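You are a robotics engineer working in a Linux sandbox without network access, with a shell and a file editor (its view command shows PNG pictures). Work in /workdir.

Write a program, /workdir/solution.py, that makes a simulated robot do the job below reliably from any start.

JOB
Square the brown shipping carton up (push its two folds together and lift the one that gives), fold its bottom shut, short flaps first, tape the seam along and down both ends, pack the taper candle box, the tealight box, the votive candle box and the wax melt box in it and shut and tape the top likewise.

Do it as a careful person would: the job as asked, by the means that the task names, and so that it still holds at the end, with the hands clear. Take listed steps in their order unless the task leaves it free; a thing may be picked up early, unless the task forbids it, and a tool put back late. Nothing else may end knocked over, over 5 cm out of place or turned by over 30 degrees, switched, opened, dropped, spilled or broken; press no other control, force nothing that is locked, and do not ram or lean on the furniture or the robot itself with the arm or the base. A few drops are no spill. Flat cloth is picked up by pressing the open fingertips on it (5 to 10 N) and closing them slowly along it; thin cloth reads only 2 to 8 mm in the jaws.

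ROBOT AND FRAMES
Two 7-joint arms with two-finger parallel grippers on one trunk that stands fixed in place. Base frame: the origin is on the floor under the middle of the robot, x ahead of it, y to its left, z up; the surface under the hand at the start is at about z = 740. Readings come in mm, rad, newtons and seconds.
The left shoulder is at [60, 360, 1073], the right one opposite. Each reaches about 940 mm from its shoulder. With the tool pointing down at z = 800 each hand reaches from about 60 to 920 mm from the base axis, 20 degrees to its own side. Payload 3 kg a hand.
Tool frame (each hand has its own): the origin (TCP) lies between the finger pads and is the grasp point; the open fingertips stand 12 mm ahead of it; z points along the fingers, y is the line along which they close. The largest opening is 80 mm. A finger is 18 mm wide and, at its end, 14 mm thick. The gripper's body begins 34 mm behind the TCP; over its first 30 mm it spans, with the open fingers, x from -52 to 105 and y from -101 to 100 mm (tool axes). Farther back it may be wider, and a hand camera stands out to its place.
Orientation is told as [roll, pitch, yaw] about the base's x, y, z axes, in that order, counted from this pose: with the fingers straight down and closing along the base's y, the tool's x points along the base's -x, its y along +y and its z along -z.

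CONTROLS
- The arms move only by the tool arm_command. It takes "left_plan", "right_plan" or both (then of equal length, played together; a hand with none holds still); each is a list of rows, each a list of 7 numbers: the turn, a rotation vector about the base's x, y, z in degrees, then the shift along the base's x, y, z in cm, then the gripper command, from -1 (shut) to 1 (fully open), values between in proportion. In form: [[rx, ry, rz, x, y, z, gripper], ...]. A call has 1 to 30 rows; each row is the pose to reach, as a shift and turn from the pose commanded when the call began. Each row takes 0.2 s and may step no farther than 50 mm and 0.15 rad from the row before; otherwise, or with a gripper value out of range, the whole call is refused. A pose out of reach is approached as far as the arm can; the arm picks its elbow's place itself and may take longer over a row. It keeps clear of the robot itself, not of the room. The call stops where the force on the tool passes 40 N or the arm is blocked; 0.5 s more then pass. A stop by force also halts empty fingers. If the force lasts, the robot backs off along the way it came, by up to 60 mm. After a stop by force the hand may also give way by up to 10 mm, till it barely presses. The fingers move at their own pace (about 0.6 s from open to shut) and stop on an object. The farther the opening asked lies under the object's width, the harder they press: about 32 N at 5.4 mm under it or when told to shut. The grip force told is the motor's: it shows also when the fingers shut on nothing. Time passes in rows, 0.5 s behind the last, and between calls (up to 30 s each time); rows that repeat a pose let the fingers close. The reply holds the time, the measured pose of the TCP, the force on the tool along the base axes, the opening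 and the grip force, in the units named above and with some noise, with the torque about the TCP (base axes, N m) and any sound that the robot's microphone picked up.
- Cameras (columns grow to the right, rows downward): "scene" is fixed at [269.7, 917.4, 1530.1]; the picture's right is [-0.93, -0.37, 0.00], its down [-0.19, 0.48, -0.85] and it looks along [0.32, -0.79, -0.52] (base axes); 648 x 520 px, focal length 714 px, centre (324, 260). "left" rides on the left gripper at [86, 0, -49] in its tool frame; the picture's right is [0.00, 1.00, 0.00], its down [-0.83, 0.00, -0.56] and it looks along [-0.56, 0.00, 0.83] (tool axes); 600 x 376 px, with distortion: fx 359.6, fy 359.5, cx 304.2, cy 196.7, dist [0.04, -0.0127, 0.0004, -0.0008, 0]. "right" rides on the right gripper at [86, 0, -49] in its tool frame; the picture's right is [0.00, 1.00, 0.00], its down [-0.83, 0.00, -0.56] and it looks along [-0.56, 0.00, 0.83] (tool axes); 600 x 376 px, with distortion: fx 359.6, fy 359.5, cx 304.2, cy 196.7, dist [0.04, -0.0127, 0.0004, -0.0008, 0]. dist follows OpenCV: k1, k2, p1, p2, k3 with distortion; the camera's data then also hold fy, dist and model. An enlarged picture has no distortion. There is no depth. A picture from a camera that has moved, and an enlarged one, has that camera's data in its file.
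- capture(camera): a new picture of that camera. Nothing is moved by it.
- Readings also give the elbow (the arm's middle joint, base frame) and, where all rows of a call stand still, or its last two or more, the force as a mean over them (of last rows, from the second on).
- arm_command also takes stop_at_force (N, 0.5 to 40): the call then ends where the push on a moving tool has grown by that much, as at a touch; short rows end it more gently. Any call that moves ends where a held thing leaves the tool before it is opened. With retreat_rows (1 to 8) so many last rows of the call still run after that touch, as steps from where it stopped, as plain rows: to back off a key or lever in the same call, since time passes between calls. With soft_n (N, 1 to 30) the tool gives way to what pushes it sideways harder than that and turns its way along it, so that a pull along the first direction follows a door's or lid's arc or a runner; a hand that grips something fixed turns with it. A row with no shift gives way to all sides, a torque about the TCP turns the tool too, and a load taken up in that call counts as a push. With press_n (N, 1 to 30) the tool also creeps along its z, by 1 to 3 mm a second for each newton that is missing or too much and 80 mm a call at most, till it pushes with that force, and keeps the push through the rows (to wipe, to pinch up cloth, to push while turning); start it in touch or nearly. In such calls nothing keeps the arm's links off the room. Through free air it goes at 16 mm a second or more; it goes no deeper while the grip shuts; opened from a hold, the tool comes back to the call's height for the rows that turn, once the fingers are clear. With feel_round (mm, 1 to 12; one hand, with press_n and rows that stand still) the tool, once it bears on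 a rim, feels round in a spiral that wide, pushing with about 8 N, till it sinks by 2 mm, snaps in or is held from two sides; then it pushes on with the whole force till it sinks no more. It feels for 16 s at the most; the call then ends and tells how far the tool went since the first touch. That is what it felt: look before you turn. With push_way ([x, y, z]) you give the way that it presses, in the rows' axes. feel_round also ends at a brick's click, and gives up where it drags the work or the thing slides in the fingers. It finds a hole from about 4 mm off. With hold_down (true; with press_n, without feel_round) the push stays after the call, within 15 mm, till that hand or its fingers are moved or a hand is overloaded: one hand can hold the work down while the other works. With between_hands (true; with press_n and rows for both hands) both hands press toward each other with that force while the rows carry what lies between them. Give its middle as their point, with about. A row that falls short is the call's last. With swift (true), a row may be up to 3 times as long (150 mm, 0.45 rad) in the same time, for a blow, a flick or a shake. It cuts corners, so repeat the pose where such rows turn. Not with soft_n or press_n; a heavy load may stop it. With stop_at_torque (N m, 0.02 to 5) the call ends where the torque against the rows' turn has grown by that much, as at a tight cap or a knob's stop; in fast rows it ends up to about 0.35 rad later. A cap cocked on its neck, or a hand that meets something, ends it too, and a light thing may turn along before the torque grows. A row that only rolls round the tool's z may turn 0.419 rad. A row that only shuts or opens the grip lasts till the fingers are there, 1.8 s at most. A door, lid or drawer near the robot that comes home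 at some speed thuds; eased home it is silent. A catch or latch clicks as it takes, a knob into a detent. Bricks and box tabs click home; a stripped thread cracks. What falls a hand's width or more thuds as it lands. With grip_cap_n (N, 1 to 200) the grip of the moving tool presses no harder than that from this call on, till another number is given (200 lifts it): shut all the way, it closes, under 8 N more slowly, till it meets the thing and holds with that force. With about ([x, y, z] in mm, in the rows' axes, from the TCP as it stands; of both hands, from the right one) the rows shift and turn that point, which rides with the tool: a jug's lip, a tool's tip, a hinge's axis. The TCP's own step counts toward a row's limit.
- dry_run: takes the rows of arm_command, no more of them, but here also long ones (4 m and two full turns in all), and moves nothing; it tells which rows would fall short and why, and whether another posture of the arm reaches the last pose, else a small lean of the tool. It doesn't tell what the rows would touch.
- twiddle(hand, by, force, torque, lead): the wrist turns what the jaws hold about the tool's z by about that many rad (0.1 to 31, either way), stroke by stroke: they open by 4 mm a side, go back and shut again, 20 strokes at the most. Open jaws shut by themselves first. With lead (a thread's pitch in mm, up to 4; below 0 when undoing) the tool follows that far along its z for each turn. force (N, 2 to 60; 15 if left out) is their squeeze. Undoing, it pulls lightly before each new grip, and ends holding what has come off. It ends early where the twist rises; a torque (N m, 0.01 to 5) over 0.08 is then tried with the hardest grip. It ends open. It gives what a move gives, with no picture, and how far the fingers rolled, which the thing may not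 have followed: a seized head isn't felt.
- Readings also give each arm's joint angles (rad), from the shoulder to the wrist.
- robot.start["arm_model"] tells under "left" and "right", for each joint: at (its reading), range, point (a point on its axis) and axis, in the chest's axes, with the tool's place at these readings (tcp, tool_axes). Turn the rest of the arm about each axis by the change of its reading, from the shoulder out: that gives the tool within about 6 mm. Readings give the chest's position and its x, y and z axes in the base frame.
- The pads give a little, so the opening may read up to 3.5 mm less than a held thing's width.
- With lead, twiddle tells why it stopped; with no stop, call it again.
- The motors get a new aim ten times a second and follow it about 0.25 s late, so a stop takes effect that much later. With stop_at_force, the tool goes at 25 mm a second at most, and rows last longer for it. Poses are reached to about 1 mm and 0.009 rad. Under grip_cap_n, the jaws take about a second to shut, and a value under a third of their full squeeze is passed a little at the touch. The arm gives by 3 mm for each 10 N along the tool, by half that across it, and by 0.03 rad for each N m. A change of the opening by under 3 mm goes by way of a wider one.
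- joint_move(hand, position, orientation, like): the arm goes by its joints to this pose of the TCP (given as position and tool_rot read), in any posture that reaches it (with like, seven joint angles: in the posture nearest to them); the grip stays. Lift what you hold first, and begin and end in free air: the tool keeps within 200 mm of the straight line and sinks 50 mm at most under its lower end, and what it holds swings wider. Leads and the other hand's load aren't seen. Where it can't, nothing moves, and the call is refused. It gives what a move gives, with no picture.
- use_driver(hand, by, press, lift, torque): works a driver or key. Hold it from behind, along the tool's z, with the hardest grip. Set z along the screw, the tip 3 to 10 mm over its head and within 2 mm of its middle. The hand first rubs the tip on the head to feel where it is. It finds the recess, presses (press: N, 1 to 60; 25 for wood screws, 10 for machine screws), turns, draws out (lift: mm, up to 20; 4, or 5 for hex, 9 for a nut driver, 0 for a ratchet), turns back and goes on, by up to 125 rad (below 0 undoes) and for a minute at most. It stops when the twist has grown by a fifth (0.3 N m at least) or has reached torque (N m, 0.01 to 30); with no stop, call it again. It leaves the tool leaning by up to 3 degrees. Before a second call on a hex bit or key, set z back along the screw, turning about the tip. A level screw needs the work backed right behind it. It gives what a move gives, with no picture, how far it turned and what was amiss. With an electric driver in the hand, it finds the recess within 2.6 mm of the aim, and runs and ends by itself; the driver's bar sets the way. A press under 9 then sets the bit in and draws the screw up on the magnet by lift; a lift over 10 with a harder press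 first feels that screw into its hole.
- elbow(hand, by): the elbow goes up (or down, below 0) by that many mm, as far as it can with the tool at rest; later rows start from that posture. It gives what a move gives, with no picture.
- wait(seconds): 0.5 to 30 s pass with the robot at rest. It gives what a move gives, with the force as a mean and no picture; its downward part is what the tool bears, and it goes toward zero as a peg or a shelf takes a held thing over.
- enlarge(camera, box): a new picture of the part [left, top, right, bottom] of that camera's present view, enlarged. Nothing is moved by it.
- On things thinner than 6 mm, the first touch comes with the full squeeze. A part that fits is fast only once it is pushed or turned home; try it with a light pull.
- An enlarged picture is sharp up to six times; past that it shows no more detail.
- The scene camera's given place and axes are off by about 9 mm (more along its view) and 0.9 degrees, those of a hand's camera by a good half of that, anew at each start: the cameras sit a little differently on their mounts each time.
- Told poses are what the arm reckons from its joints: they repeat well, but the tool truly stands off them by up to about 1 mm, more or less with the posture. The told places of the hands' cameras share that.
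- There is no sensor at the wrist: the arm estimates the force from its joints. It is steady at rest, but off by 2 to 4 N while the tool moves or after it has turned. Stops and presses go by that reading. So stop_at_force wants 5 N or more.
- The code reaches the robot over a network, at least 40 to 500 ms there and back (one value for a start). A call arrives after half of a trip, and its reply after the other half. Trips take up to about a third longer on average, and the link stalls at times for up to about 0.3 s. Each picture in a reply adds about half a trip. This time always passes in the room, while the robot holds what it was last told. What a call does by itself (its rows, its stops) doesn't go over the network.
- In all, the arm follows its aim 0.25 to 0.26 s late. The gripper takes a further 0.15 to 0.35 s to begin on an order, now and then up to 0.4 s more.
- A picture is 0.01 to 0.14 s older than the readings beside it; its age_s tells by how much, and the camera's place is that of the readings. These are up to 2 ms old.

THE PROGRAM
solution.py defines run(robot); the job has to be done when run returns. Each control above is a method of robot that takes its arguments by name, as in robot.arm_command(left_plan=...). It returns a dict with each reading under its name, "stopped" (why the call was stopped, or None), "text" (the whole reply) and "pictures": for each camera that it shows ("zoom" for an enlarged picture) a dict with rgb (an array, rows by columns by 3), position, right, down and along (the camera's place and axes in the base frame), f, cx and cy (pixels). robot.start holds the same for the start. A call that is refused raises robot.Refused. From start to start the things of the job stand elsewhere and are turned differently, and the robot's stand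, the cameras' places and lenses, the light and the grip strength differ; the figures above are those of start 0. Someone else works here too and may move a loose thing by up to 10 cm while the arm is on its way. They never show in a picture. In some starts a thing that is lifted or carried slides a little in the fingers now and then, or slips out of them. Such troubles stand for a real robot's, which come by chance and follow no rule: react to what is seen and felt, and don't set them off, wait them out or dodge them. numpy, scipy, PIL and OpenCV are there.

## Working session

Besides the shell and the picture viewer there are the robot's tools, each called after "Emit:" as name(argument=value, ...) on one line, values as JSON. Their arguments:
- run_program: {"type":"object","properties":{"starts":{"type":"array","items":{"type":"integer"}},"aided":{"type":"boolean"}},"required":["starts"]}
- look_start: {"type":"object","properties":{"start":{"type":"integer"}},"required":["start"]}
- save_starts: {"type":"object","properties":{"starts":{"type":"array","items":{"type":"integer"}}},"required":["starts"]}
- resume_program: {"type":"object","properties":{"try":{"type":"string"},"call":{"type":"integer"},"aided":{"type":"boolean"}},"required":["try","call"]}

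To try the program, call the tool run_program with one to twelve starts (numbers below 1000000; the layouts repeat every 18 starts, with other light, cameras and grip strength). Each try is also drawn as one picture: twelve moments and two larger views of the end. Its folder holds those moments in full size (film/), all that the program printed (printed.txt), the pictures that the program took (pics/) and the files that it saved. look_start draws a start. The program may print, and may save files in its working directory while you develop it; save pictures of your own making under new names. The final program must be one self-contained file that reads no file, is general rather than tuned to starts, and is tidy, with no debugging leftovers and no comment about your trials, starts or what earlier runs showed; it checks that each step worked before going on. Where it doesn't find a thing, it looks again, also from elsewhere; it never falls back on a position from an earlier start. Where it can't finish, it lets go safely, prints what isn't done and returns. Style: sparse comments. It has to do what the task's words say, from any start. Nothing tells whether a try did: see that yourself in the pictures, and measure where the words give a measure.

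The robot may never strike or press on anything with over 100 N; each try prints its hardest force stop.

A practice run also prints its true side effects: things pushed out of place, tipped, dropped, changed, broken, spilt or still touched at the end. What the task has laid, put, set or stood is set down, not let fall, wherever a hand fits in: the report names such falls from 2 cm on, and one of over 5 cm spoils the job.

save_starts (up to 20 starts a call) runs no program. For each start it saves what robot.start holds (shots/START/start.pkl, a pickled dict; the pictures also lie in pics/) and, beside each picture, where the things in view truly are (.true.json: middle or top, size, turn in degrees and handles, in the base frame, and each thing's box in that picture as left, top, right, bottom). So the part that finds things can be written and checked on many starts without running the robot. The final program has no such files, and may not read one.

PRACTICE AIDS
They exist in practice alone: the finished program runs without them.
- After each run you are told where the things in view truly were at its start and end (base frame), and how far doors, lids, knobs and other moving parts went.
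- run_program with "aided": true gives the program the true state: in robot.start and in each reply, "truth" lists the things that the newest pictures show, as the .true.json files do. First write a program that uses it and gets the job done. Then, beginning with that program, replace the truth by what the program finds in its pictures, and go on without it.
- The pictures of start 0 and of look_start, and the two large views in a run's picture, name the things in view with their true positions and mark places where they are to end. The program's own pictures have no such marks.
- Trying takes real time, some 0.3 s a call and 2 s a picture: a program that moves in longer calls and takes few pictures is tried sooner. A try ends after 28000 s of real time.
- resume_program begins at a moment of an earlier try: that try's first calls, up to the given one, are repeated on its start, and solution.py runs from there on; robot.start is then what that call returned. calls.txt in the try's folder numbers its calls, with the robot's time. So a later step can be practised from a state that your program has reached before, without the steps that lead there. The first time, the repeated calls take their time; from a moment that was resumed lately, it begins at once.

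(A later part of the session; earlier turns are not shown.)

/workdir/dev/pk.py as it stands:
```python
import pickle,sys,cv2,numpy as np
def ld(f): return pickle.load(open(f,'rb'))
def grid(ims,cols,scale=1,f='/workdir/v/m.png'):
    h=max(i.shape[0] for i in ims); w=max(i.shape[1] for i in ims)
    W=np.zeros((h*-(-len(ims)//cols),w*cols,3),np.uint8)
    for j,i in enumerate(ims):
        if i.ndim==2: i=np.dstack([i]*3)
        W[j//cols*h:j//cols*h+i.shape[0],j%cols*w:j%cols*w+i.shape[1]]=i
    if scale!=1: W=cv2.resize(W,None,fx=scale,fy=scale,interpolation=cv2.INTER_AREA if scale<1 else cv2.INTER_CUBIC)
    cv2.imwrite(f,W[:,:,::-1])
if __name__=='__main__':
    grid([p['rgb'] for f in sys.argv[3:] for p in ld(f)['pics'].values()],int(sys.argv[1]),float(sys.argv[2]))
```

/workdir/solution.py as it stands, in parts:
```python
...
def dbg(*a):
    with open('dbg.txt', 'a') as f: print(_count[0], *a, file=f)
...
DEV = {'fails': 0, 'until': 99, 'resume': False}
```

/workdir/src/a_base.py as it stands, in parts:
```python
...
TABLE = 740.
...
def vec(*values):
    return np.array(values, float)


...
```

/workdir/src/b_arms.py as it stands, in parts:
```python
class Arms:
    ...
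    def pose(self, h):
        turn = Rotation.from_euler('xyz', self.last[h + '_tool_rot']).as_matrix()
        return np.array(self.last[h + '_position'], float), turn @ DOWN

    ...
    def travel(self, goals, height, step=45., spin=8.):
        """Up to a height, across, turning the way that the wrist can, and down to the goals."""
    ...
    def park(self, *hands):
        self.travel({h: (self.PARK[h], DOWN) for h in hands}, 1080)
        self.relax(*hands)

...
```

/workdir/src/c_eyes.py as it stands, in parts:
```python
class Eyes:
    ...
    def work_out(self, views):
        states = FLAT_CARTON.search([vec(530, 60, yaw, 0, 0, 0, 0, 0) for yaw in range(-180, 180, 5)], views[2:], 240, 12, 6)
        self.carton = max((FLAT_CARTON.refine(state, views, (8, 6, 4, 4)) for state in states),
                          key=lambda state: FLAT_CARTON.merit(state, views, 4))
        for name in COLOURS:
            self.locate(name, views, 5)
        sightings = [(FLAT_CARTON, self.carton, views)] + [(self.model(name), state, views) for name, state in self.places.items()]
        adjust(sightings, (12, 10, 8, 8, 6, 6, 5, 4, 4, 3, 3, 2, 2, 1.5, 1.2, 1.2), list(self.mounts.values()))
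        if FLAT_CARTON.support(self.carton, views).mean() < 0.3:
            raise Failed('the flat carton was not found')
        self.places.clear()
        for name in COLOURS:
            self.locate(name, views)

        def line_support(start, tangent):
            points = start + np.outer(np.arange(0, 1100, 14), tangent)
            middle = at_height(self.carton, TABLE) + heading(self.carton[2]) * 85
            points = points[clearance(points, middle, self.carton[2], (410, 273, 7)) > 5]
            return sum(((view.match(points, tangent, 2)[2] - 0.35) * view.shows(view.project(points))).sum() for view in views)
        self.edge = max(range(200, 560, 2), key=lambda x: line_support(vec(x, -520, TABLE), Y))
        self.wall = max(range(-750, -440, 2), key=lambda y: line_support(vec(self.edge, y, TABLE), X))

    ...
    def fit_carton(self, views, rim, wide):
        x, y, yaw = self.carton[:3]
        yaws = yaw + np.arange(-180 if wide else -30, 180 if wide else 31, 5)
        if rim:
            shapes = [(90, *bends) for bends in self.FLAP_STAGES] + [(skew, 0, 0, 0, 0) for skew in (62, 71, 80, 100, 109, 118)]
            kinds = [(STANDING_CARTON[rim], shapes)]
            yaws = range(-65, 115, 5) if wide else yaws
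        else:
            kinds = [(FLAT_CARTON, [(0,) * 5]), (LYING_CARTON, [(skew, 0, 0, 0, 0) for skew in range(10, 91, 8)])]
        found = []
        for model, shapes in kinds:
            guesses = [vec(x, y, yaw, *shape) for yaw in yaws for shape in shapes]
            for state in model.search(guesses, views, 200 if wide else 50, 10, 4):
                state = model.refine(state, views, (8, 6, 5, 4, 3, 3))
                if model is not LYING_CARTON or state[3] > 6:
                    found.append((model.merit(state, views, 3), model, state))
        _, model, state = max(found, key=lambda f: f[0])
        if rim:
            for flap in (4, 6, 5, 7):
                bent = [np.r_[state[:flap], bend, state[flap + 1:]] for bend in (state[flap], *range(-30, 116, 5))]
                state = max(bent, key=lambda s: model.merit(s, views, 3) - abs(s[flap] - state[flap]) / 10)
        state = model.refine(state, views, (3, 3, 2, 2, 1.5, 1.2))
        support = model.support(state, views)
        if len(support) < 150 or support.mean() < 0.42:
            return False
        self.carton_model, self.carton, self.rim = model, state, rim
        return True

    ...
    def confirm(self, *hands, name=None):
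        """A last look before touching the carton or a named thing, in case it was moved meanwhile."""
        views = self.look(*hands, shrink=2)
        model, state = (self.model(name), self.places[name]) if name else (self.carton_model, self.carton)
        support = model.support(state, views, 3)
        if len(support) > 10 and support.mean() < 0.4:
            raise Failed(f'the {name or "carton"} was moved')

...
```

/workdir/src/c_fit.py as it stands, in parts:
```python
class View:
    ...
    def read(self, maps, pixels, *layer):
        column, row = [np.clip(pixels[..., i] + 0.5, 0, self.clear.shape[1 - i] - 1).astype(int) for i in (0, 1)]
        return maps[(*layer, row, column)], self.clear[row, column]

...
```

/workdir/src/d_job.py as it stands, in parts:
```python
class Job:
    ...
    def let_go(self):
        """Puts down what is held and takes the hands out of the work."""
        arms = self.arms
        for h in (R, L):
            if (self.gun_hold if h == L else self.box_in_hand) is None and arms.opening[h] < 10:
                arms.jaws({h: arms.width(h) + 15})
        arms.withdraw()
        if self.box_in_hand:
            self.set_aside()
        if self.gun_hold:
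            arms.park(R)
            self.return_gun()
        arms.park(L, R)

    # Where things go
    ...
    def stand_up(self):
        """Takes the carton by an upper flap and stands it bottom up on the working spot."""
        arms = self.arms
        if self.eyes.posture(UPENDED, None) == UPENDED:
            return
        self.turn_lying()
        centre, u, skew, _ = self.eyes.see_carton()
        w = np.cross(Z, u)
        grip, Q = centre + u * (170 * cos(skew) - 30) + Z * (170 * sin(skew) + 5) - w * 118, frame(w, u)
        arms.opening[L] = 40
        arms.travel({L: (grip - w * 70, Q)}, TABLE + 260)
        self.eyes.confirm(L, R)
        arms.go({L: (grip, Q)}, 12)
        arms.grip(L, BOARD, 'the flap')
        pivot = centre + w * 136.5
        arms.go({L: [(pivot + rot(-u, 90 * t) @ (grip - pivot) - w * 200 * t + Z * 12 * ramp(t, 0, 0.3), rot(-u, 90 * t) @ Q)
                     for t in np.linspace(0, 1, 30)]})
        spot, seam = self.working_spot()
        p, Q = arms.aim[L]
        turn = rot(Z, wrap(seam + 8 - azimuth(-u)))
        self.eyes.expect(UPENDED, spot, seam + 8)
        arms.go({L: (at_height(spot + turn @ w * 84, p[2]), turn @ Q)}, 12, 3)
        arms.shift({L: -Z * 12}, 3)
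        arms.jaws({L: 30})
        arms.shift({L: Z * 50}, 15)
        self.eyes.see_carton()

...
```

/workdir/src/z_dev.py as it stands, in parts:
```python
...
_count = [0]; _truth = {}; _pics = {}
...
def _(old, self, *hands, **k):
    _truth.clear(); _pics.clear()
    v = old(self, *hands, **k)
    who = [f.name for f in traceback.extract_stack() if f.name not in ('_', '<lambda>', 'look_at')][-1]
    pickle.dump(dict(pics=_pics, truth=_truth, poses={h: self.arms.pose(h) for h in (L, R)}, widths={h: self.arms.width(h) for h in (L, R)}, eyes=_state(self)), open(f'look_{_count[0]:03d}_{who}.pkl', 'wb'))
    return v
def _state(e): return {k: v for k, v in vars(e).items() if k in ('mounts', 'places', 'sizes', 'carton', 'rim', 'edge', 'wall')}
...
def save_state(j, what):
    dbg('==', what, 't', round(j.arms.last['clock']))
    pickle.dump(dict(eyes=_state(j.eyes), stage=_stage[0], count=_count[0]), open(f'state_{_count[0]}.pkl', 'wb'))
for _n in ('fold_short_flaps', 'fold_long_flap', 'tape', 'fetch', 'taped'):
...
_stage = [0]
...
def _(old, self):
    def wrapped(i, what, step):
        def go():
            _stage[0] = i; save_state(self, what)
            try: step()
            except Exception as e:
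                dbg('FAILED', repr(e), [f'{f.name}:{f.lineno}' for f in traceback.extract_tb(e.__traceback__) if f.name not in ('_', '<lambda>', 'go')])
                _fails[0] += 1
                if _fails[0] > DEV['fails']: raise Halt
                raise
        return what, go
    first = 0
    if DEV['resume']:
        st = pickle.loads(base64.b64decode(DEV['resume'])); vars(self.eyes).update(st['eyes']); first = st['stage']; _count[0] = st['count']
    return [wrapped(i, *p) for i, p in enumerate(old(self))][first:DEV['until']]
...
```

Emit:
run_program(starts=[0,1,4,13], aided=true)

```text
start 0: the program ran to its end; ended at 300 s after 133 calls; force stops 0; side effects: none; picture: runs/055_start0/film.png
truly, at the start (base frame, mm): brown shipping carton middle [544.0, 7.0, 742.0], turned -84.0 degrees; taper candle box middle [551.0, -375.0, 753.0], turned -147.0 degrees; brown shipping carton inside top [499.0, 2.0, 828.0], turned -84.0 degrees; tealight box middle [852.0, -373.0, 757.0], turned -140.0 degrees; votive candle box middle [796.0, -227.0, 761.0], turned 64.0 degrees; wax melt box middle [710.0, -389.0, 754.0], turned -67.0 degrees; brown shipping carton left wall middle [540.0, 42.0, 749.0], turned to 2.0 degrees (shut 90.0, open 0.0); brown shipping carton left top flap middle [630.0, 51.0, 749.0], turned to 0.0 degrees (shut 90.0, open 0.0); brown shipping carton left bottom flap middle [451.0, 33.0, 749.0], turned to 0.0 degrees (shut 90.0, open 0.0); brown shipping carton front top flap middle [637.0, 16.0, 742.0], turned to 0.0 degrees (shut 90.0, open 0.0); brown shipping carton front bottom flap middle [450.0, -2.0, 742.0], turned to 0.0 degrees (shut 90.0, open 0.0); brown shipping carton right bottom flap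 middle [474.0, -206.0, 745.0], turned to -0.0 degrees (shut 90.0, open 0.0); brown shipping carton back bottom flap middle [467.0, -171.0, 752.0], turned to 0.0 degrees (shut 90.0, open 0.0); brown shipping carton right wall middle [564.0, -197.0, 745.0], turned to 2.0 degrees (shut 90.0, open 0.0); brown shipping carton back wall middle [560.0, -162.0, 752.0], turned to 178.0 degrees (shut 90.0, open 0.0); brown shipping carton back top flap middle [654.0, -153.0, 752.0], turned to 0.0 degrees (shut 90.0, open 0.0)
truly, at the end (base frame, mm): brown shipping carton middle [476.0, 162.0, 876.0], turned -142.0 degrees; taper candle box middle [551.0, -375.0, 753.0], turned -147.0 degrees; tealight box middle [852.0, -373.0, 757.0], turned -140.0 degrees; votive candle box middle [796.0, -227.0, 761.0], turned 64.0 degrees; wax melt box middle [710.0, -389.0, 754.0], turned -67.0 degrees; brown shipping carton back bottom flap middle [569.0, 15.0, 970.0], turned to 0.3 degrees (shut 90.0, open 0.0); brown shipping carton left bottom flap middle [619.0, 162.0, 966.0], turned to 0.0 degrees (shut 90.0, open 0.0); brown shipping carton back wall middle [569.0, 15.0, 876.0], turned to 95.5 degrees (shut 90.0, open 0.0); brown shipping carton right bottom flap middle [427.0, 15.0, 966.0], turned to 1.4 degrees (shut 90.0, open 0.0); brown shipping carton front bottom flap middle [476.0, 162.0, 970.0], turned to 0.2 degrees (shut 90.0, open 0.0); brown shipping carton left wall middle [619.0, 163.0, 876.0], turned to 84.5 degrees (shut 90.0, open 0.0); brown shipping carton right wall middle [426.0, 14.0, 876.0], turned to 84.5 degrees (shut 90.0, open 0.0); brown shipping carton back top flap middle [569.0, 15.0, 783.0], turned to 0.0 degrees (shut 90.0, open 0.0); brown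 shipping carton left top flap middle [619.0, 162.0, 787.0], turned to 0.3 degrees (shut 90.0, open 0.0); brown shipping carton right top flap middle [426.0, 14.0, 787.0], turned to 0.2 degrees (shut 90.0, open 0.0); brown shipping carton front top flap middle [476.0, 161.0, 783.0], turned to 0.7 degrees (shut 90.0, open 0.0)
truly, parts that move: brown shipping carton left wall turns from 90 (shut) to 0 (open) degrees: 2 at the start, 2 to 133.3 on the way, 84.5 at the end; brown shipping carton left top flap turns from 90 (shut) to 0 (open) degrees: 0 at the start, 0 to 0.3 on the way, 0.3 at the end; brown shipping carton left bottom flap turns from 90 (shut) to 0 (open) degrees: 0 at the start, 0 to 0 on the way, 0 at the end; brown shipping carton front top flap turns from 90 (shut) to 0 (open) degrees: 0 at the start, 0 to 0.7 on the way, 0.7 at the end; brown shipping carton front bottom flap turns from 90 (shut) to 0 (open) degrees: 0 at the start, 0 to 0.2 on the way, 0.2 at the end; brown shipping carton right bottom flap turns from 90 (shut) to 0 (open) degrees: -0 at the start, -0 to 1.7 on the way, 1.4 at the end; brown shipping carton back bottom flap turns from 90 (shut) to 0 (open) degrees: 0 at the start, -2.8 to 0.3 on the way, 0.3 at the end; brown shipping carton right wall turns from 90 (shut) to 0 (open) degrees: 2 at the start, 2 to 90.1 on the way, 84.5 at the end
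halted at call 133

start 1: the program ran to its end; ended at 253 s after 110 calls; force stops 0; side effects: order carton back bottom is still touched; picture: runs/055_start1/film.png
truly, at the start (base frame, mm): brown shipping carton middle [396.0, 19.0, 742.0], turned -81.0 degrees; taper candle box middle [392.0, -411.0, 753.0], turned -147.0 degrees; brown shipping carton inside top [352.0, 12.0, 828.0], turned -81.0 degrees; tealight box middle [688.0, -181.0, 757.0], turned -116.0 degrees; votive candle box middle [737.0, -352.0, 761.0], turned 109.0 degrees; wax melt box middle [526.0, -518.0, 754.0], turned 88.0 degrees; brown shipping carton left top flap middle [480.0, 67.0, 749.0], turned to 0.0 degrees (shut 90.0, open 0.0); brown shipping carton front top flap middle [489.0, 33.0, 742.0], turned to 0.0 degrees (shut 90.0, open 0.0); brown shipping carton left wall middle [391.0, 54.0, 749.0], turned to 2.0 degrees (shut 90.0, open 0.0); brown shipping carton left bottom flap middle [302.0, 40.0, 749.0], turned to 0.0 degrees (shut 90.0, open 0.0); brown shipping carton front bottom flap middle [304.0, 5.0, 742.0], turned to 0.0 degrees (shut 90.0, open 0.0); brown shipping carton back top flap middle [515.0, -135.0, 752.0], turned to 0.0 degrees (shut 90.0, open 0.0); red tape gun middle [684.0, 223.0, 769.0], turned -84.0 degrees; brown shipping carton back wall middle [422.0, -149.0, 752.0], turned to 178.0 degrees (shut 90.0, open 0.0); brown shipping carton right top flap middle [516.0, -170.0, 745.0], turned to -0.0 degrees (shut 90.0, open 0.0); brown shipping carton right wall middle [427.0, -184.0, 745.0], turned to 2.0 degrees (shut 90.0, open 0.0)
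truly, at the end (base frame, mm): brown shipping carton middle [408.0, 131.0, 878.0], turned -165.0 degrees; taper candle box middle [392.0, -411.0, 753.0], turned -147.0 degrees; brown shipping carton inside top [430.0, 50.0, 927.0], turned -165.0 degrees; tealight box middle [688.0, -181.0, 757.0], turned -116.0 degrees; votive candle box middle [737.0, -352.0, 761.0], turned 109.0 degrees; wax melt box middle [526.0, -518.0, 754.0], turned 88.0 degrees; brown shipping carton back bottom flap middle [421.0, -39.0, 981.0], turned to -2.6 degrees (shut 90.0, open 0.0); brown shipping carton back wall middle [422.0, -42.0, 887.0], turned to 100.7 degrees (shut 90.0, open 0.0); brown shipping carton left bottom flap middle [532.0, 80.0, 972.0], turned to 0.0 degrees (shut 90.0, open 0.0); brown shipping carton right bottom flap middle [296.0, 18.0, 973.0], turned to 0.0 degrees (shut 90.0, open 0.0); brown shipping carton front bottom flap middle [407.0, 136.0, 972.0], turned to 0.2 degrees (shut 90.0, open 0.0); brown shipping carton left wall middle [533.0, 76.0, 882.0], turned to 79.3 degrees (shut 90.0, open 0.0); brown shipping carton right wall middle [297.0, 13.0, 883.0], turned to 79.3 degrees (shut 90.0, open 0.0); brown shipping carton back top flap middle [423.0, -46.0, 793.0], turned to 0.0 degrees (shut 90.0, open 0.0); brown shipping carton left top flap middle [534.0, 71.0, 793.0], turned to 0.0 degrees (shut 90.0, open 0.0); brown shipping carton right top flap middle [298.0, 9.0, 793.0], turned to 0.0 degrees (shut 90.0, open 0.0)
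truly, parts that move: brown shipping carton left top flap turns from 90 (shut) to 0 (open) degrees: 0 at the start, 0 to 0 on the way, 0 at the end; brown shipping carton front top flap turns from 90 (shut) to 0 (open) degrees: 0 at the start, 0 to 0.7 on the way, 0.7 at the end; brown shipping carton left wall turns from 90 (shut) to 0 (open) degrees: 2 at the start, 2 to 133.2 on the way, 79.3 at the end; brown shipping carton left bottom flap turns from 90 (shut) to 0 (open) degrees: 0 at the start, 0 to 0 on the way, 0 at the end; brown shipping carton front bottom flap turns from 90 (shut) to 0 (open) degrees: 0 at the start, 0 to 0.2 on the way, 0.2 at the end; brown shipping carton back top flap turns from 90 (shut) to 0 (open) degrees: 0 at the start, 0 to 0 on the way, 0 at the end; brown shipping carton back wall turns from 90 (shut) to 0 (open) degrees: 178 at the start, 46.8 to 178 on the way, 100.7 at the end; brown shipping carton right top flap turns from 90 (shut) to 0 (open) degrees: -0 at the start, -0 to -0 on the way, 0 at the end
halted at call 110

start 4: the program ran to its end; ended at 196 s after 97 calls; force stops 0; side effects: order carton back bottom is still touched; picture: runs/055_start4/film.png
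truly, at the start (base frame, mm): brown shipping carton middle [530.0, 105.0, 742.0], turned -90.0 degrees; taper candle box middle [564.0, -319.0, 753.0], turned 118.0 degrees; brown shipping carton inside top [485.0, 105.0, 828.0], turned -90.0 degrees; tealight box middle [818.0, -17.0, 757.0], turned 93.0 degrees; votive candle box middle [725.0, -66.0, 761.0], turned -173.0 degrees; wax melt box middle [702.0, -293.0, 754.0], turned 58.0 degrees; brown shipping carton left wall middle [530.0, 140.0, 749.0], turned to 2.0 degrees (shut 90.0, open 0.0); brown shipping carton left bottom flap middle [440.0, 140.0, 749.0], turned to 0.0 degrees (shut 90.0, open 0.0); brown shipping carton front bottom flap middle [436.0, 105.0, 742.0], turned to 0.0 degrees (shut 90.0, open 0.0); brown shipping carton left top flap middle [620.0, 140.0, 749.0], turned to 0.0 degrees (shut 90.0, open 0.0); brown shipping carton front top flap middle [624.0, 105.0, 742.0], turned to 0.0 degrees (shut 90.0, open 0.0); brown shipping carton back wall middle [530.0, -65.0, 752.0], turned to 178.0 degrees (shut 90.0, open 0.0); brown shipping carton back bottom flap middle [436.0, -65.0, 752.0], turned to 0.0 degrees (shut 90.0, open 0.0); red tape gun middle [754.0, 271.0, 769.0], turned -80.0 degrees; brown shipping carton back top flap middle [624.0, -65.0, 752.0], turned to 0.0 degrees (shut 90.0, open 0.0); brown shipping carton right top flap middle [620.0, -100.0, 745.0], turned to -0.0 degrees (shut 90.0, open 0.0)
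truly, at the end (base frame, mm): brown shipping carton middle [450.0, 112.0, 879.0], turned -154.0 degrees; taper candle box middle [564.0, -319.0, 753.0], turned 118.0 degrees; brown shipping carton inside top [487.0, 36.0, 929.0], turned -154.0 degrees; tealight box middle [818.0, -17.0, 757.0], turned 93.0 degrees; votive candle box middle [725.0, -66.0, 761.0], turned -173.0 degrees; wax melt box middle [702.0, -293.0, 754.0], turned 58.0 degrees; brown shipping carton back bottom flap middle [495.0, -52.0, 983.0], turned to -3.3 degrees (shut 90.0, open 0.0); brown shipping carton back wall middle [496.0, -55.0, 889.0], turned to 100.7 degrees (shut 90.0, open 0.0); brown shipping carton left bottom flap middle [581.0, 86.0, 974.0], turned to 0.0 degrees (shut 90.0, open 0.0); brown shipping carton right bottom flap middle [361.0, -20.0, 974.0], turned to -0.0 degrees (shut 90.0, open 0.0); brown shipping carton front bottom flap middle [448.0, 116.0, 973.0], turned to 0.5 degrees (shut 90.0, open 0.0); brown shipping carton left wall middle [583.0, 81.0, 884.0], turned to 79.3 degrees (shut 90.0, open 0.0); brown shipping carton right wall middle [364.0, -25.0, 884.0], turned to 79.3 degrees (shut 90.0, open 0.0); brown shipping carton back top flap middle [499.0, -61.0, 796.0], turned to 0.0 degrees (shut 90.0, open 0.0); brown shipping carton left top flap middle [585.0, 76.0, 794.0], turned to 0.0 degrees (shut 90.0, open 0.0); brown shipping carton right top flap middle [366.0, -30.0, 795.0], turned to 0.0 degrees (shut 90.0, open 0.0)
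truly, parts that move: brown shipping carton left wall turns from 90 (shut) to 0 (open) degrees: 2 at the start, 2 to 133.5 on the way, 79.3 at the end; brown shipping carton left bottom flap turns from 90 (shut) to 0 (open) degrees: 0 at the start, 0 to 0 on the way, 0 at the end; brown shipping carton front bottom flap turns from 90 (shut) to 0 (open) degrees: 0 at the start, 0 to 0.5 on the way, 0.5 at the end; brown shipping carton left top flap turns from 90 (shut) to 0 (open) degrees: 0 at the start, 0 to 0 on the way, 0 at the end; brown shipping carton front top flap turns from 90 (shut) to 0 (open) degrees: 0 at the start, 0 to 1.5 on the way, 1.2 at the end; brown shipping carton back wall turns from 90 (shut) to 0 (open) degrees: 178 at the start, 46.5 to 178 on the way, 100.7 at the end; brown shipping carton back bottom flap turns from 90 (shut) to 0 (open) degrees: 0 at the start, -3.3 to 0.2 on the way, -3.3 at the end; brown shipping carton back top flap turns from 90 (shut) to 0 (open) degrees: 0 at the start, 0 to 0 on the way, 0 at the end
halted at call 97

start 13: the program ran to its end; ended at 214 s after 98 calls; force stops 0; side effects: order carton back bottom is still touched; picture: runs/055_start13/film.png
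truly, at the start (base frame, mm): brown shipping carton middle [630.0, 55.0, 742.0], turned -90.0 degrees; taper candle box middle [682.0, -387.0, 753.0], turned -109.0 degrees; brown shipping carton inside top [585.0, 55.0, 828.0], turned -90.0 degrees; tealight box middle [867.0, -99.0, 757.0], turned 54.0 degrees; votive candle box middle [907.0, -242.0, 761.0], turned 7.0 degrees; wax melt box middle [516.0, -333.0, 754.0], turned 159.0 degrees; brown shipping carton left wall middle [630.0, 90.0, 749.0], turned to 2.0 degrees (shut 90.0, open 0.0); brown shipping carton left top flap middle [720.0, 90.0, 749.0], turned to 0.0 degrees (shut 90.0, open 0.0); brown shipping carton left bottom flap middle [540.0, 90.0, 749.0], turned to 0.0 degrees (shut 90.0, open 0.0); brown shipping carton front top flap middle [724.0, 55.0, 742.0], turned to 0.0 degrees (shut 90.0, open 0.0); brown shipping carton front bottom flap middle [536.0, 55.0, 742.0], turned to 0.0 degrees (shut 90.0, open 0.0); brown shipping carton right bottom flap middle [540.0, -150.0, 745.0], turned to -0.0 degrees (shut 90.0, open 0.0); red tape gun middle [854.0, 221.0, 769.0], turned -80.0 degrees; brown shipping carton back bottom flap middle [536.0, -115.0, 752.0], turned to 0.0 degrees (shut 90.0, open 0.0); brown shipping carton back wall middle [630.0, -115.0, 752.0], turned to 178.0 degrees (shut 90.0, open 0.0); brown shipping carton back top flap middle [724.0, -115.0, 752.0], turned to 0.0 degrees (shut 90.0, open 0.0)
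truly, at the end (base frame, mm): brown shipping carton middle [487.0, 174.0, 880.0], turned -151.0 degrees; taper candle box middle [682.0, -387.0, 753.0], turned -109.0 degrees; brown shipping carton inside top [528.0, 101.0, 930.0], turned -151.0 degrees; tealight box middle [867.0, -99.0, 757.0], turned 54.0 degrees; votive candle box middle [907.0, -242.0, 761.0], turned 7.0 degrees; wax melt box middle [516.0, -333.0, 754.0], turned 159.0 degrees; brown shipping carton back bottom flap middle [543.0, 14.0, 984.0], turned to -3.0 degrees (shut 90.0, open 0.0); brown shipping carton back wall middle [544.0, 11.0, 891.0], turned to 100.2 degrees (shut 90.0, open 0.0); brown shipping carton left bottom flap middle [619.0, 156.0, 975.0], turned to 0.0 degrees (shut 90.0, open 0.0); brown shipping carton right bottom flap middle [406.0, 38.0, 975.0], turned to -0.0 degrees (shut 90.0, open 0.0); brown shipping carton front bottom flap middle [484.0, 179.0, 974.0], turned to 0.2 degrees (shut 90.0, open 0.0); brown shipping carton left wall middle [622.0, 151.0, 885.0], turned to 79.8 degrees (shut 90.0, open 0.0); brown shipping carton right wall middle [409.0, 33.0, 886.0], turned to 79.8 degrees (shut 90.0, open 0.0); brown shipping carton back top flap middle [547.0, 5.0, 797.0], turned to 0.0 degrees (shut 90.0, open 0.0); brown shipping carton left top flap middle [624.0, 146.0, 795.0], turned to 0.0 degrees (shut 90.0, open 0.0); brown shipping carton right top flap middle [411.0, 28.0, 796.0], turned to -0.0 degrees (shut 90.0, open 0.0)
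truly, parts that move: brown shipping carton left wall turns from 90 (shut) to 0 (open) degrees: 2 at the start, 2 to 134.1 on the way, 79.8 at the end; brown shipping carton left top flap turns from 90 (shut) to 0 (open) degrees: 0 at the start, 0 to 0 on the way, 0 at the end; brown shipping carton left bottom flap turns from 90 (shut) to 0 (open) degrees: 0 at the start, 0 to 0 on the way, 0 at the end; brown shipping carton front top flap turns from 90 (shut) to 0 (open) degrees: 0 at the start, 0 to 1 on the way, 1 at the end; brown shipping carton front bottom flap turns from 90 (shut) to 0 (open) degrees: 0 at the start, 0 to 0.2 on the way, 0.2 at the end; brown shipping carton right bottom flap turns from 90 (shut) to 0 (open) degrees: -0 at the start, -0 to -0 on the way, -0 at the end; brown shipping carton back bottom flap turns from 90 (shut) to 0 (open) degrees: 0 at the start, -3 to 0.5 on the way, -3 at the end; brown shipping carton back wall turns from 90 (shut) to 0 (open) degrees: 178 at the start, 45.9 to 178 on the way, 100.2 at the end
halted at call 98
```

```bash
cd /workdir; cat runs/055_start0/dbg.txt; for s in 1 4 13; do echo -- $s; grep -v "press\|grip" runs/055_start$s/dbg.txt | cut -c1-220; done
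```

```text
0 == finding the things t 0
19 survey 440 -584 [ 5.1 -0.6  0.6 -0.9 -0.2  0.7] [ 0.2 -2.5  5.1  0.3 -0.2  0.5] [ 550. -376. -145.] [ 849. -374. -141.] [ 795. -228. -117.] [ 708. -390.  -68.] [902. 140. -79.]
19 == squaring the carton t 28
23 C [543.   6. -84.   0.   0.   0.   0.   0.] 0.69 err [-0.9 -1.3 -0.2 -2. ]
28 confirm None 67 0.79
35 press 5 6.8
42 press 5 5.2
50 press 7 4.9
58 press 14 5.1
71 C [544.   0. -85.  67.   0.   0.   0.   0.] 0.80 err [-0.7  0.  -0.4  0.2]
71 == standing it bottom up t 160
71 turning_spot [525. 110.]
75 confirm None 150 0.86
83 press 4 4.3
93 C [469.  71. 183.  88.   0.   0.   0.   0.] 0.81 err [ -0.3  -0.4 359.9  -0.2]
93 turning_spot [525. 110.]
102 confirm None 139 0.87
112 press 4 9.7
122 C [522. 111. 180.  88.   0.   0.   0.   0.] 0.80 err [-0.1 -0.3 -0.2 -0.2]
122 turning_spot [525. 110.]
126 confirm None 410 0.91
128 grip 3.2 32.0
129 working_spot [540. 100.] 30
133 !! left SHORT: row 4 (row 4: the arm would meet the other arm; short by 5.0 mm and 0.0 rad)
133 FAILED Failed('an arm was stopped or could not reach') ['stand_up:1005', 'shift:229']
-- 1
0 == finding the things t 0
19 survey 242 -582 [-6.3  2.5  2.8  0.3 -0.1  0.6] [ 0.7  3.  -4.1 -0.2  0.1 -0.1] [ 391. -411. -147.] [ 687. -181. -116.] [ 736. -351.  -71.] [ 525. -518.  -92.] [696. 187. -84.]
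19 == squaring the carton t 31
23 C [396.  19. -82.   0.   0.   0.   0.   0.] 0.70 err [ 0.2  0.2 -0.3 -2. ]
31 confirm None 65 0.87
75 C [398.  11. -82.  67.   0.   0.   0.   0.] 0.79 err [-0.8  0.1 -0.2  0.2]
75 == standing it bottom up t 171
75 turning_spot [407. 110.]
80 confirm None 176 0.87
101 C [407. 112. 180.  66.   0.   0.   0.   0.] 0.85 err [ -0.1   0.3 359.7  -0.1]
101 turning_spot [407. 110.]
106 confirm None 380 0.88
109 working_spot [472.  10.] 18
110 !! left SHORT: row 9 (row 9: the arm would meet the other arm; short by 10.0 mm and 0.035 rad)
110 FAILED Failed('an arm was stopped or could not reach') ['stand_up:1002']
-- 4
0 == finding the things t 0
17 survey 340 -536 [-2.5  1.1  3.3 -0.3  0.1  0.5] [-4.1  1.3 -8.5  0.2 -0.2 -0.5] [ 564. -320.  -62.] [818. -18. -87.] [ 725.  -66. -173.] [ 702. -294. -122.] [771. 236. -80.]
17 == squaring the carton t 21
21 C [530. 103. -90.   0.   0.   0.   0.   0.] 0.59 err [ 0.5 -1.9  0.2 -2. ]
26 confirm None 66 0.76
69 C [530.  96. -90.  65.   0.   0.   0.   0.] 0.77 err [-0.4  0.1 -0.1  0. ]
69 == standing it bottom up t 136
69 turning_spot [485. 110.]
73 confirm None 180 0.83
89 C [488. 115. 181.  64.   0.   0.   0.   0.] 0.79 err [  0.1  -1.4 360.1   0.1]
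89 turning_spot [485. 110.]
93 confirm None 378 0.87
96 working_spot [490.  30.] 20
97 !! left SHORT: row 10 (row 10: the arm would meet the other arm; short by 9.0 mm and 0.035 rad)
97 FAILED Failed('an arm was stopped or could not reach') ['stand_up:1002']
-- 13
0 == finding the things t 0
19 survey 440 -584 [-2.4 -5.1 -5.  -0.1 -0.  -0.8] [ 1.  -0.8  2.9  0.2 -0.1 -0.6] [ 683. -387. -109.] [ 866.  -98. -125.] [ 907. -242. -172.] [ 517. -335.  -21.] [868. 188. -80.]
19 == squaring the carton t 25
23 C [629.  54. -90.   0.   0.   0.   0.   0.] 0.65 err [-1.1 -1.   0.2 -2. ]
27 confirm None 72 0.74
69 C [629.  44. -90.  65.   0.   0.   0.   0.] 0.76 err [-0.2  0.5  0.3 -0.9]
69 == standing it bottom up t 144
69 turning_spot [525. 110.]
73 confirm None 135 0.84
90 C [523. 108. 180.  65.   0.   0.   0.   0.] 0.78 err [ 1.9 -1.3  0.4 -0.7]
90 turning_spot [525. 110.]
94 confirm None 381 0.91
97 working_spot [540. 100.] 30
98 !! left SHORT: row 11 (row 11: the arm would meet the other arm; short by 7.0 mm and 0.035 rad)
98 FAILED Failed('an arm was stopped or could not reach') ['stand_up:1002']
```

```bash
cd /workdir && grep -E "^(8[3-7]) " runs/055_start0/log.txt | cut -d']' -f1-3; ls runs/055_start0/film; python3 dev/pk.py 4 .7 runs/055_start0/look_07[15]* runs/055_start0/look_093* runs/055_start0/look_028*
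```

```text
83 l [538.0, 72.0, 894.0] [0.0, 0.0, -1.48] [0.6, 3.4, 3.9
83 r [563.0, -200.0, 893.0] [-0.0, -0.0, 1.66] [-4.2, -9.1, 3.1
84 l [586.0, 147.0, 893.0] [-0.0, -0.0, -2.59] [-0.6, -0.6, 6.5
84 r [355.0, 6.0, 894.0] [0.0, -0.0, 0.55] [-1.7, -2.0, 2.6
85 l [597.0, 110.0, 893.0] [0.0, 0.0, -3.14] [-2.3, -0.4, 6.9
85 r [325.0, 110.0, 893.0] [0.0, 0.0, 0.0] [-0.5, -0.4, 0.9
86 l [617.0, 109.0, 893.0] [0.0, 0.0, -3.14] [-1.5, -2.2, 5.7
86 r [306.0, 110.0, 893.0] [0.0, 0.0, 0.0] [-0.7, 0.4, -0.3
87 l [617.0, 110.0, 1080.0] [0.0, 0.0, -3.14] [-0.9, -0.7, 4.3
87 r [305.0, 110.0, 1080.0] [0.0, 0.0, 0.0] [-2.1, 0.3, 0.3
00_0s.png
01_20s.png
02_60s.png
03_73s.png
04_90s.png
05_111s.png
06_132s.png
07_168s.png
08_203s.png
09_227s.png
10_267s.png
11_300s.png
```

View /workdir/v/m.png

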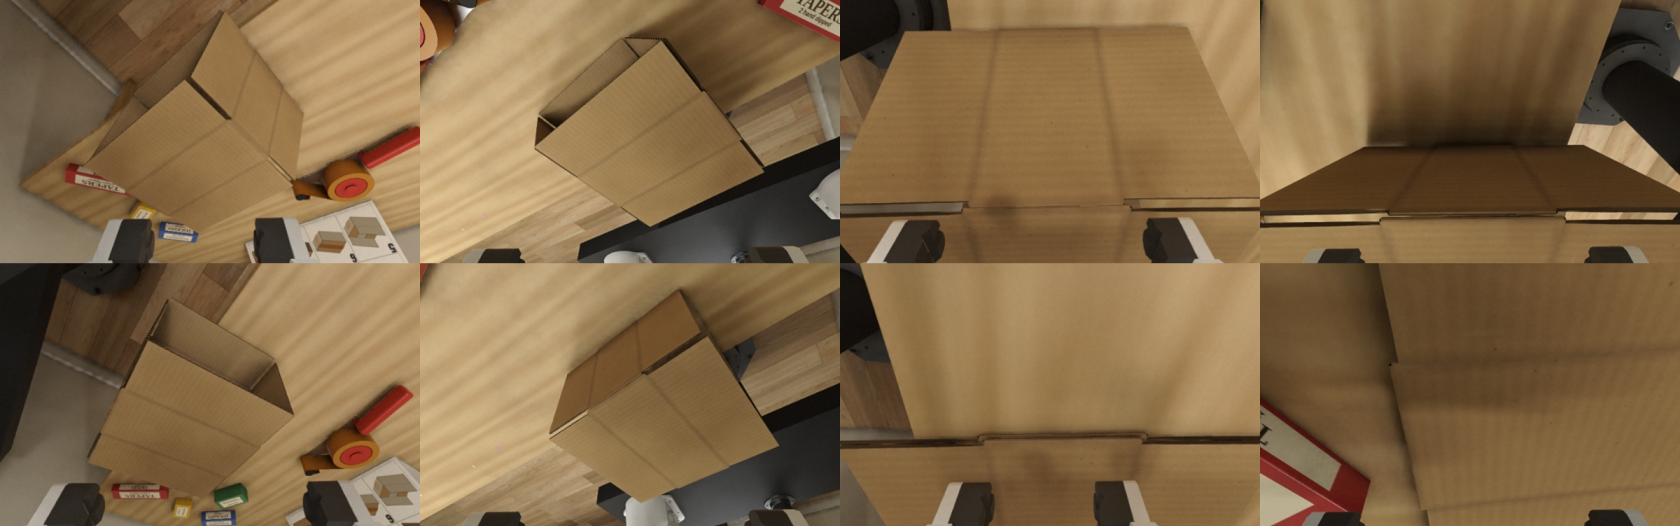

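```bash
cd /workdir && cat > dev/ed.py <<'E'
def sub(name,*pairs):
    f=f'/workdir/src/{name}.py' if '/' not in name else name; s=open(f).read()
    for a,b in zip(pairs[::2],pairs[1::2]):
        if isinstance(a,tuple):
            i=s.index(a[0]); j=s.index(a[1],i) if a[1] else len(s); s=s[:i]+b+s[j:]
        else:
            assert s.count(a)==1,(s.count(a),a); s=s.replace(a,b)
    open(f,'w').write(s)
E
python3 - <<'E'
exec(open('dev/ed.py').read())
sub('d_job',"""        arms.travel({L: (grip - w * 70, Q)}, TABLE + 260)
        self.eyes.confirm(L, R)
""","""        arms.park(R)
        arms.travel({L: (grip - w * 70, Q)}, TABLE + 260)
        self.eyes.confirm(L)
""")
sub('c_eyes',"vec(530, 60, yaw, 0, 0, 0, 0, 0)","vec(530, 60, yaw, 2, 0, 0, 0, 0)","[(0,) * 5]","[(2, 0, 0, 0, 0)]")
sub('z_dev',"stage=_stage[0], count=_count[0]), open(f'state","stage=_stage[0], count=_count[0], poses={h: j.arms.pose(h) for h in (L, R)}), open(f'state",
"eyes=_state(self)), open","eyes=_state(self), stage=_stage[0], count=_count[0]), open",
"st = pickle.loads(base64.b64decode(DEV['resume'])); vars","st = min(pickle.loads(base64.b64decode(DEV['resume'])), key=lambda st: sum(np.linalg.norm(st['poses'][h][0] - self.arms.pose(h)[0]) for h in (L, R))); vars")
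sub('./mk',"base64.b64encode(open(o['resume'],'rb').read())","base64.b64encode(pickle.dumps([load(*x.split('/')) for x in o['resume'].split(',')]))",
"os.chdir('/workdir')","""os.chdir('/workdir')
import pickle,glob
def load(run,start,call,stage=None):
    f=(glob.glob(f'runs/{run}_start{start}/state_{int(call)}.pkl')+glob.glob(f'runs/{run}_start{start}/look_{int(call):03d}_*.pkl'))[0]
    d=pickle.load(open(f,'rb')); return dict(eyes=d['eyes'],poses=d['poses'],count=int(call),stage=int(stage) if stage else d['stage'])""")
E
tail -2 runs/055_start4/calls.txt | cut -c1-100; ./mk resume=055/0/122/2,055/1/101/2,055/4/89/2,055/13/90/2
```

```text
96 193.1 s arm_command
97 196.1 s arm_command
```

Emit:
resume_program(try="055_start13", call=90, aided=true)

```text
start 13: the program ran to its end; ended at 381 s after 84 calls; force stops 0; side effects: none; picture: runs/056_start13/film.png
truly, at the start (base frame, mm): brown shipping carton middle [630.0, 55.0, 742.0], turned -90.0 degrees; taper candle box middle [682.0, -387.0, 753.0], turned -109.0 degrees; brown shipping carton inside top [585.0, 55.0, 828.0], turned -90.0 degrees; tealight box middle [867.0, -99.0, 757.0], turned 54.0 degrees; votive candle box middle [907.0, -242.0, 761.0], turned 7.0 degrees; wax melt box middle [516.0, -333.0, 754.0], turned 159.0 degrees; brown shipping carton left wall middle [630.0, 90.0, 749.0], turned to 2.0 degrees (shut 90.0, open 0.0); brown shipping carton left top flap middle [720.0, 90.0, 749.0], turned to 0.0 degrees (shut 90.0, open 0.0); brown shipping carton left bottom flap middle [540.0, 90.0, 749.0], turned to 0.0 degrees (shut 90.0, open 0.0); brown shipping carton front top flap middle [724.0, 55.0, 742.0], turned to 0.0 degrees (shut 90.0, open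 0.0); brown shipping carton front bottom flap middle [536.0, 55.0, 742.0], turned to 0.0 degrees (shut 90.0, open 0.0); brown shipping carton right bottom flap middle [540.0, -150.0, 745.0], turned to -0.0 degrees (shut 90.0, open 0.0); red tape gun middle [854.0, 221.0, 769.0], turned -80.0 degrees; brown shipping carton back bottom flap middle [536.0, -115.0, 752.0], turned to 0.0 degrees (shut 90.0, open 0.0); brown shipping carton back wall middle [630.0, -115.0, 752.0], turned to 178.0 degrees (shut 90.0, open 0.0); brown shipping carton back top flap middle [724.0, -115.0, 752.0], turned to 0.0 degrees (shut 90.0, open 0.0)
truly, at the end (base frame, mm): brown shipping carton middle [494.0, 173.0, 876.0], turned -149.0 degrees; taper candle box middle [682.0, -387.0, 753.0], turned -109.0 degrees; tealight box middle [867.0, -99.0, 757.0], turned 54.0 degrees; votive candle box middle [907.0, -242.0, 761.0], turned 7.0 degrees; wax melt box middle [516.0, -333.0, 754.0], turned 159.0 degrees; red tape gun middle [854.0, 221.0, 769.0], turned -80.0 degrees; brown shipping carton left wall middle [642.0, 161.0, 876.0], turned to 89.5 degrees (shut 90.0, open 0.0); brown shipping carton left bottom flap middle [605.0, 139.0, 926.0], turned to 86.6 degrees (shut 90.0, open 0.0); brown shipping carton left top flap middle [642.0, 161.0, 787.0], turned to 0.0 degrees (shut 90.0, open 0.0); brown shipping carton back bottom flap middle [567.0, 49.0, 958.0], turned to 44.1 degrees (shut 90.0, open 0.0); brown shipping carton front bottom flap middle [507.0, 151.0, 962.0], turned to 36.6 degrees (shut 90.0, open 0.0); brown shipping carton back wall middle [582.0, 23.0, 876.0], turned to 90.5 degrees (shut 90.0, open 0.0); brown shipping carton right bottom flap middle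 [471.0, 57.0, 925.0], turned to 87.3 degrees (shut 90.0, open 0.0); carton leaflet middle [1119.0, -30.0, 873.0], turned -90.0 degrees; brown shipping carton back top flap middle [582.0, 24.0, 783.0], turned to 1.0 degrees (shut 90.0, open 0.0); brown shipping carton front top flap middle [494.0, 172.0, 783.0], turned to 1.2 degrees (shut 90.0, open 0.0)
truly, parts that move: brown shipping carton left wall turns from 90 (shut) to 0 (open) degrees: 2 at the start, 2 to 134.1 on the way, 89.5 at the end; brown shipping carton left top flap turns from 90 (shut) to 0 (open) degrees: 0 at the start, 0 to 0 on the way, 0 at the end; brown shipping carton left bottom flap turns from 90 (shut) to 0 (open) degrees: 0 at the start, 0 to 119.6 on the way, 86.6 at the end; brown shipping carton front top flap turns from 90 (shut) to 0 (open) degrees: 0 at the start, -0.3 to 1.2 on the way, 1.2 at the end; brown shipping carton front bottom flap turns from 90 (shut) to 0 (open) degrees: 0 at the start, -1.5 to 46.6 on the way, 36.6 at the end; brown shipping carton right bottom flap turns from 90 (shut) to 0 (open) degrees: -0 at the start, -0 to 121.2 on the way, 87.3 at the end; brown shipping carton back bottom flap turns from 90 (shut) to 0 (open) degrees: 0 at the start, -3 to 49.1 on the way, 44.1 at the end; brown shipping carton back wall turns from 90 (shut) to 0 (open) degrees: 178 at the start, 45.9 to 178 on the way, 90.5 at the end
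halted at call 174
```

Emit:
resume_program(try="055_start1", call=101, aided=true)

```text
start 1: the program ran to its end; ended at 345 s after 49 calls; force stops 1, the hardest at 50 N; side effects: order carton front bottom is still touched; picture: runs/057_start1/film.png
truly, at the start (base frame, mm): brown shipping carton middle [396.0, 19.0, 742.0], turned -81.0 degrees; taper candle box middle [392.0, -411.0, 753.0], turned -147.0 degrees; brown shipping carton inside top [352.0, 12.0, 828.0], turned -81.0 degrees; tealight box middle [688.0, -181.0, 757.0], turned -116.0 degrees; votive candle box middle [737.0, -352.0, 761.0], turned 109.0 degrees; wax melt box middle [526.0, -518.0, 754.0], turned 88.0 degrees; brown shipping carton left top flap middle [480.0, 67.0, 749.0], turned to 0.0 degrees (shut 90.0, open 0.0); brown shipping carton front top flap middle [489.0, 33.0, 742.0], turned to 0.0 degrees (shut 90.0, open 0.0); brown shipping carton left wall middle [391.0, 54.0, 749.0], turned to 2.0 degrees (shut 90.0, open 0.0); brown shipping carton left bottom flap middle [302.0, 40.0, 749.0], turned to 0.0 degrees (shut 90.0, open 0.0); brown shipping carton front bottom flap middle [304.0, 5.0, 742.0], turned to 0.0 degrees (shut 90.0, open 0.0); brown shipping carton back top flap middle [515.0, -135.0, 752.0], turned to 0.0 degrees (shut 90.0, open 0.0); red tape gun middle [684.0, 223.0, 769.0], turned -84.0 degrees; brown shipping carton back wall middle [422.0, -149.0, 752.0], turned to 178.0 degrees (shut 90.0, open 0.0); brown shipping carton right top flap middle [516.0, -170.0, 745.0], turned to -0.0 degrees (shut 90.0, open 0.0); brown shipping carton right wall middle [427.0, -184.0, 745.0], turned to 2.0 degrees (shut 90.0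, open 0.0)
truly, at the end (base frame, mm): brown shipping carton middle [441.0, 80.0, 876.0], turned -155.0 degrees; taper candle box middle [392.0, -411.0, 753.0], turned -147.0 degrees; brown shipping carton inside top [478.0, 1.0, 921.0], turned -155.0 degrees; tealight box middle [688.0, -181.0, 757.0], turned -116.0 degrees; votive candle box middle [737.0, -352.0, 761.0], turned 109.0 degrees; wax melt box middle [526.0, -518.0, 754.0], turned 88.0 degrees; brown shipping carton left bottom flap middle [585.0, 50.0, 966.0], turned to -1.6 degrees (shut 90.0, open 0.0); brown shipping carton back bottom flap middle [505.0, -82.0, 970.0], turned to 0.1 degrees (shut 90.0, open 0.0); brown shipping carton left wall middle [584.0, 50.0, 876.0], turned to 86.4 degrees (shut 90.0, open 0.0); brown shipping carton front bottom flap middle [457.0, 46.0, 949.0], turned to 59.8 degrees (shut 90.0, open 0.0); brown shipping carton back wall middle [505.0, -82.0, 876.0], turned to 93.6 degrees (shut 90.0, open 0.0); brown shipping carton left top flap middle [584.0, 50.0, 787.0], turned to 0.0 degrees (shut 90.0, open 0.0); brown shipping carton right bottom flap middle [361.0, -52.0, 966.0], turned to -1.4 degrees (shut 90.0, open 0.0); brown shipping carton front top flap middle [442.0, 79.0, 783.0], turned to 1.4 degrees (shut 90.0, open 0.0); brown shipping carton right wall middle [362.0, -52.0, 876.0], turned to 86.4 degrees (shut 90.0, open 0.0); brown shipping carton back top flap middle [504.0, -81.0, 783.0], turned to 1.5 degrees (shut 90.0, open 0.0)
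truly, parts that move: brown shipping carton left top flap turns from 90 (shut) to 0 (open) degrees: 0 at the start, 0 to 0 on the way, 0 at the end; brown shipping carton front top flap turns from 90 (shut) to 0 (open) degrees: 0 at the start, 0 to 9.5 on the way, 1.4 at the end; brown shipping carton left wall turns from 90 (shut) to 0 (open) degrees: 2 at the start, 2 to 133.2 on the way, 86.4 at the end; brown shipping carton left bottom flap turns from 90 (shut) to 0 (open) degrees: 0 at the start, -6.2 to 0 on the way, -1.6 at the end; brown shipping carton front bottom flap turns from 90 (shut) to 0 (open) degrees: 0 at the start, 0 to 59.9 on the way, 59.8 at the end; brown shipping carton back top flap turns from 90 (shut) to 0 (open) degrees: 0 at the start, -0.4 to 1.5 on the way, 1.5 at the end; brown shipping carton back wall turns from 90 (shut) to 0 (open) degrees: 178 at the start, 46.8 to 178 on the way, 93.6 at the end; brown shipping carton right top flap turns from 90 (shut) to 0 (open) degrees: -0 at the start, -0 to -0 on the way, 0 at the end
halted at call 150
```

```bash
cd /workdir; cat > d <<'E'
#!/bin/bash
for r in "$@"; do for f in /workdir/runs/$r*/dbg.txt; do echo "-- $(basename $(dirname $f))"; grep -v "${SKIP:-XXXX}" $f | sed -E 's/  +/ /g; s/\[ /[/g; s/\.( |\])/\1/g' | cut -c1-${W:-190} | tail -${N:-200}; done; done
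E
chmod +x d; ./d 056 057; ls -la --time-style=full-iso runs/05[67]*/{solution.py,dbg.txt} | cut -c30-
```

```text
-- 056_start13
90 == standing it bottom up t 191
94 C [523 108 180 65 0 0 0 0] 0.78 err [1.8 -1 0.5 -0.7]
94 turning_spot [525 110]
103 confirm None 111 0.93
105 grip 3.1 44.5
106 working_spot [540 100] 30
119 C [529 91 38 79 -1 0 1 0] 0.78 err [-0.4 -0.8 0.6 -0.3]
119 == folding and taping the bottom t 243
119 == fold_short_flaps t 243
125 confirm None 91 0.89
133 C [529 91 34 87 -1 64 -1 65] 0.80 err [-0.1 -0.3 0.8 -0.3]
133 == fold_long_flap t 277
138 confirm None 326 0.83
152 C [544 93 31 87 -1 90 49 85] 0.76 err [-1.1 -0.2 0.3 -0.2]
152 == fold_long_flap t 330
156 confirm None 420 0.80
164 C [538 97 32 89 49 87 35 90] 0.77 err [0.3 -1.2 0.9 -0.3]
164 == tape t 357
173 found tape gun [869.1 186.3 -79.9] [-0.7 -0.4] 0.1
174 !! left SHORT: row 11 (row 11: the arm is stretched; short by 2.0 mm and 0.105 rad)
174 FAILED Failed('an arm was stopped or could not reach') ['shut:1023', 'tape:1158', 'take_gun:1114', 'travel:265']
-- 057_start1
101 == standing it bottom up t 225
105 C [407 112 180 66 0 0 0 0] 0.85 err [0 0.3 359.7 -0.1]
105 turning_spot [407 110]
115 confirm None 107 0.87
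117 grip 3.4 21.5
118 working_spot [472 10] 18
137 C [459 5 26 80 85 0 -0 -0] 0.72 err [-0 -0.9 -0 0.3]
137 == folding and taping the bottom t 306
137 == fold_long_flap t 306
143 confirm None 321 0.71
150 !! stopped in row 11 (left hand): the force on the tool passed its limit at 50 N (the readings are from after the stop); the commanded pose is now the me
150 FAILED Failed('an arm was stopped or could not reach') ['shut:1019', 'fold_long_flap:1080', 'fold:1066']
6 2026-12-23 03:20:57.452172019 +0000 runs/056_start13/dbg.txt
5 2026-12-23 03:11:30.067009394 +0000 runs/056_start13/solution.py
6 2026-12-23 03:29:34.659748915 +0000 runs/057_start1/dbg.txt
5 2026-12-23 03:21:49.350495500 +0000 runs/057_start1/solution.py
```

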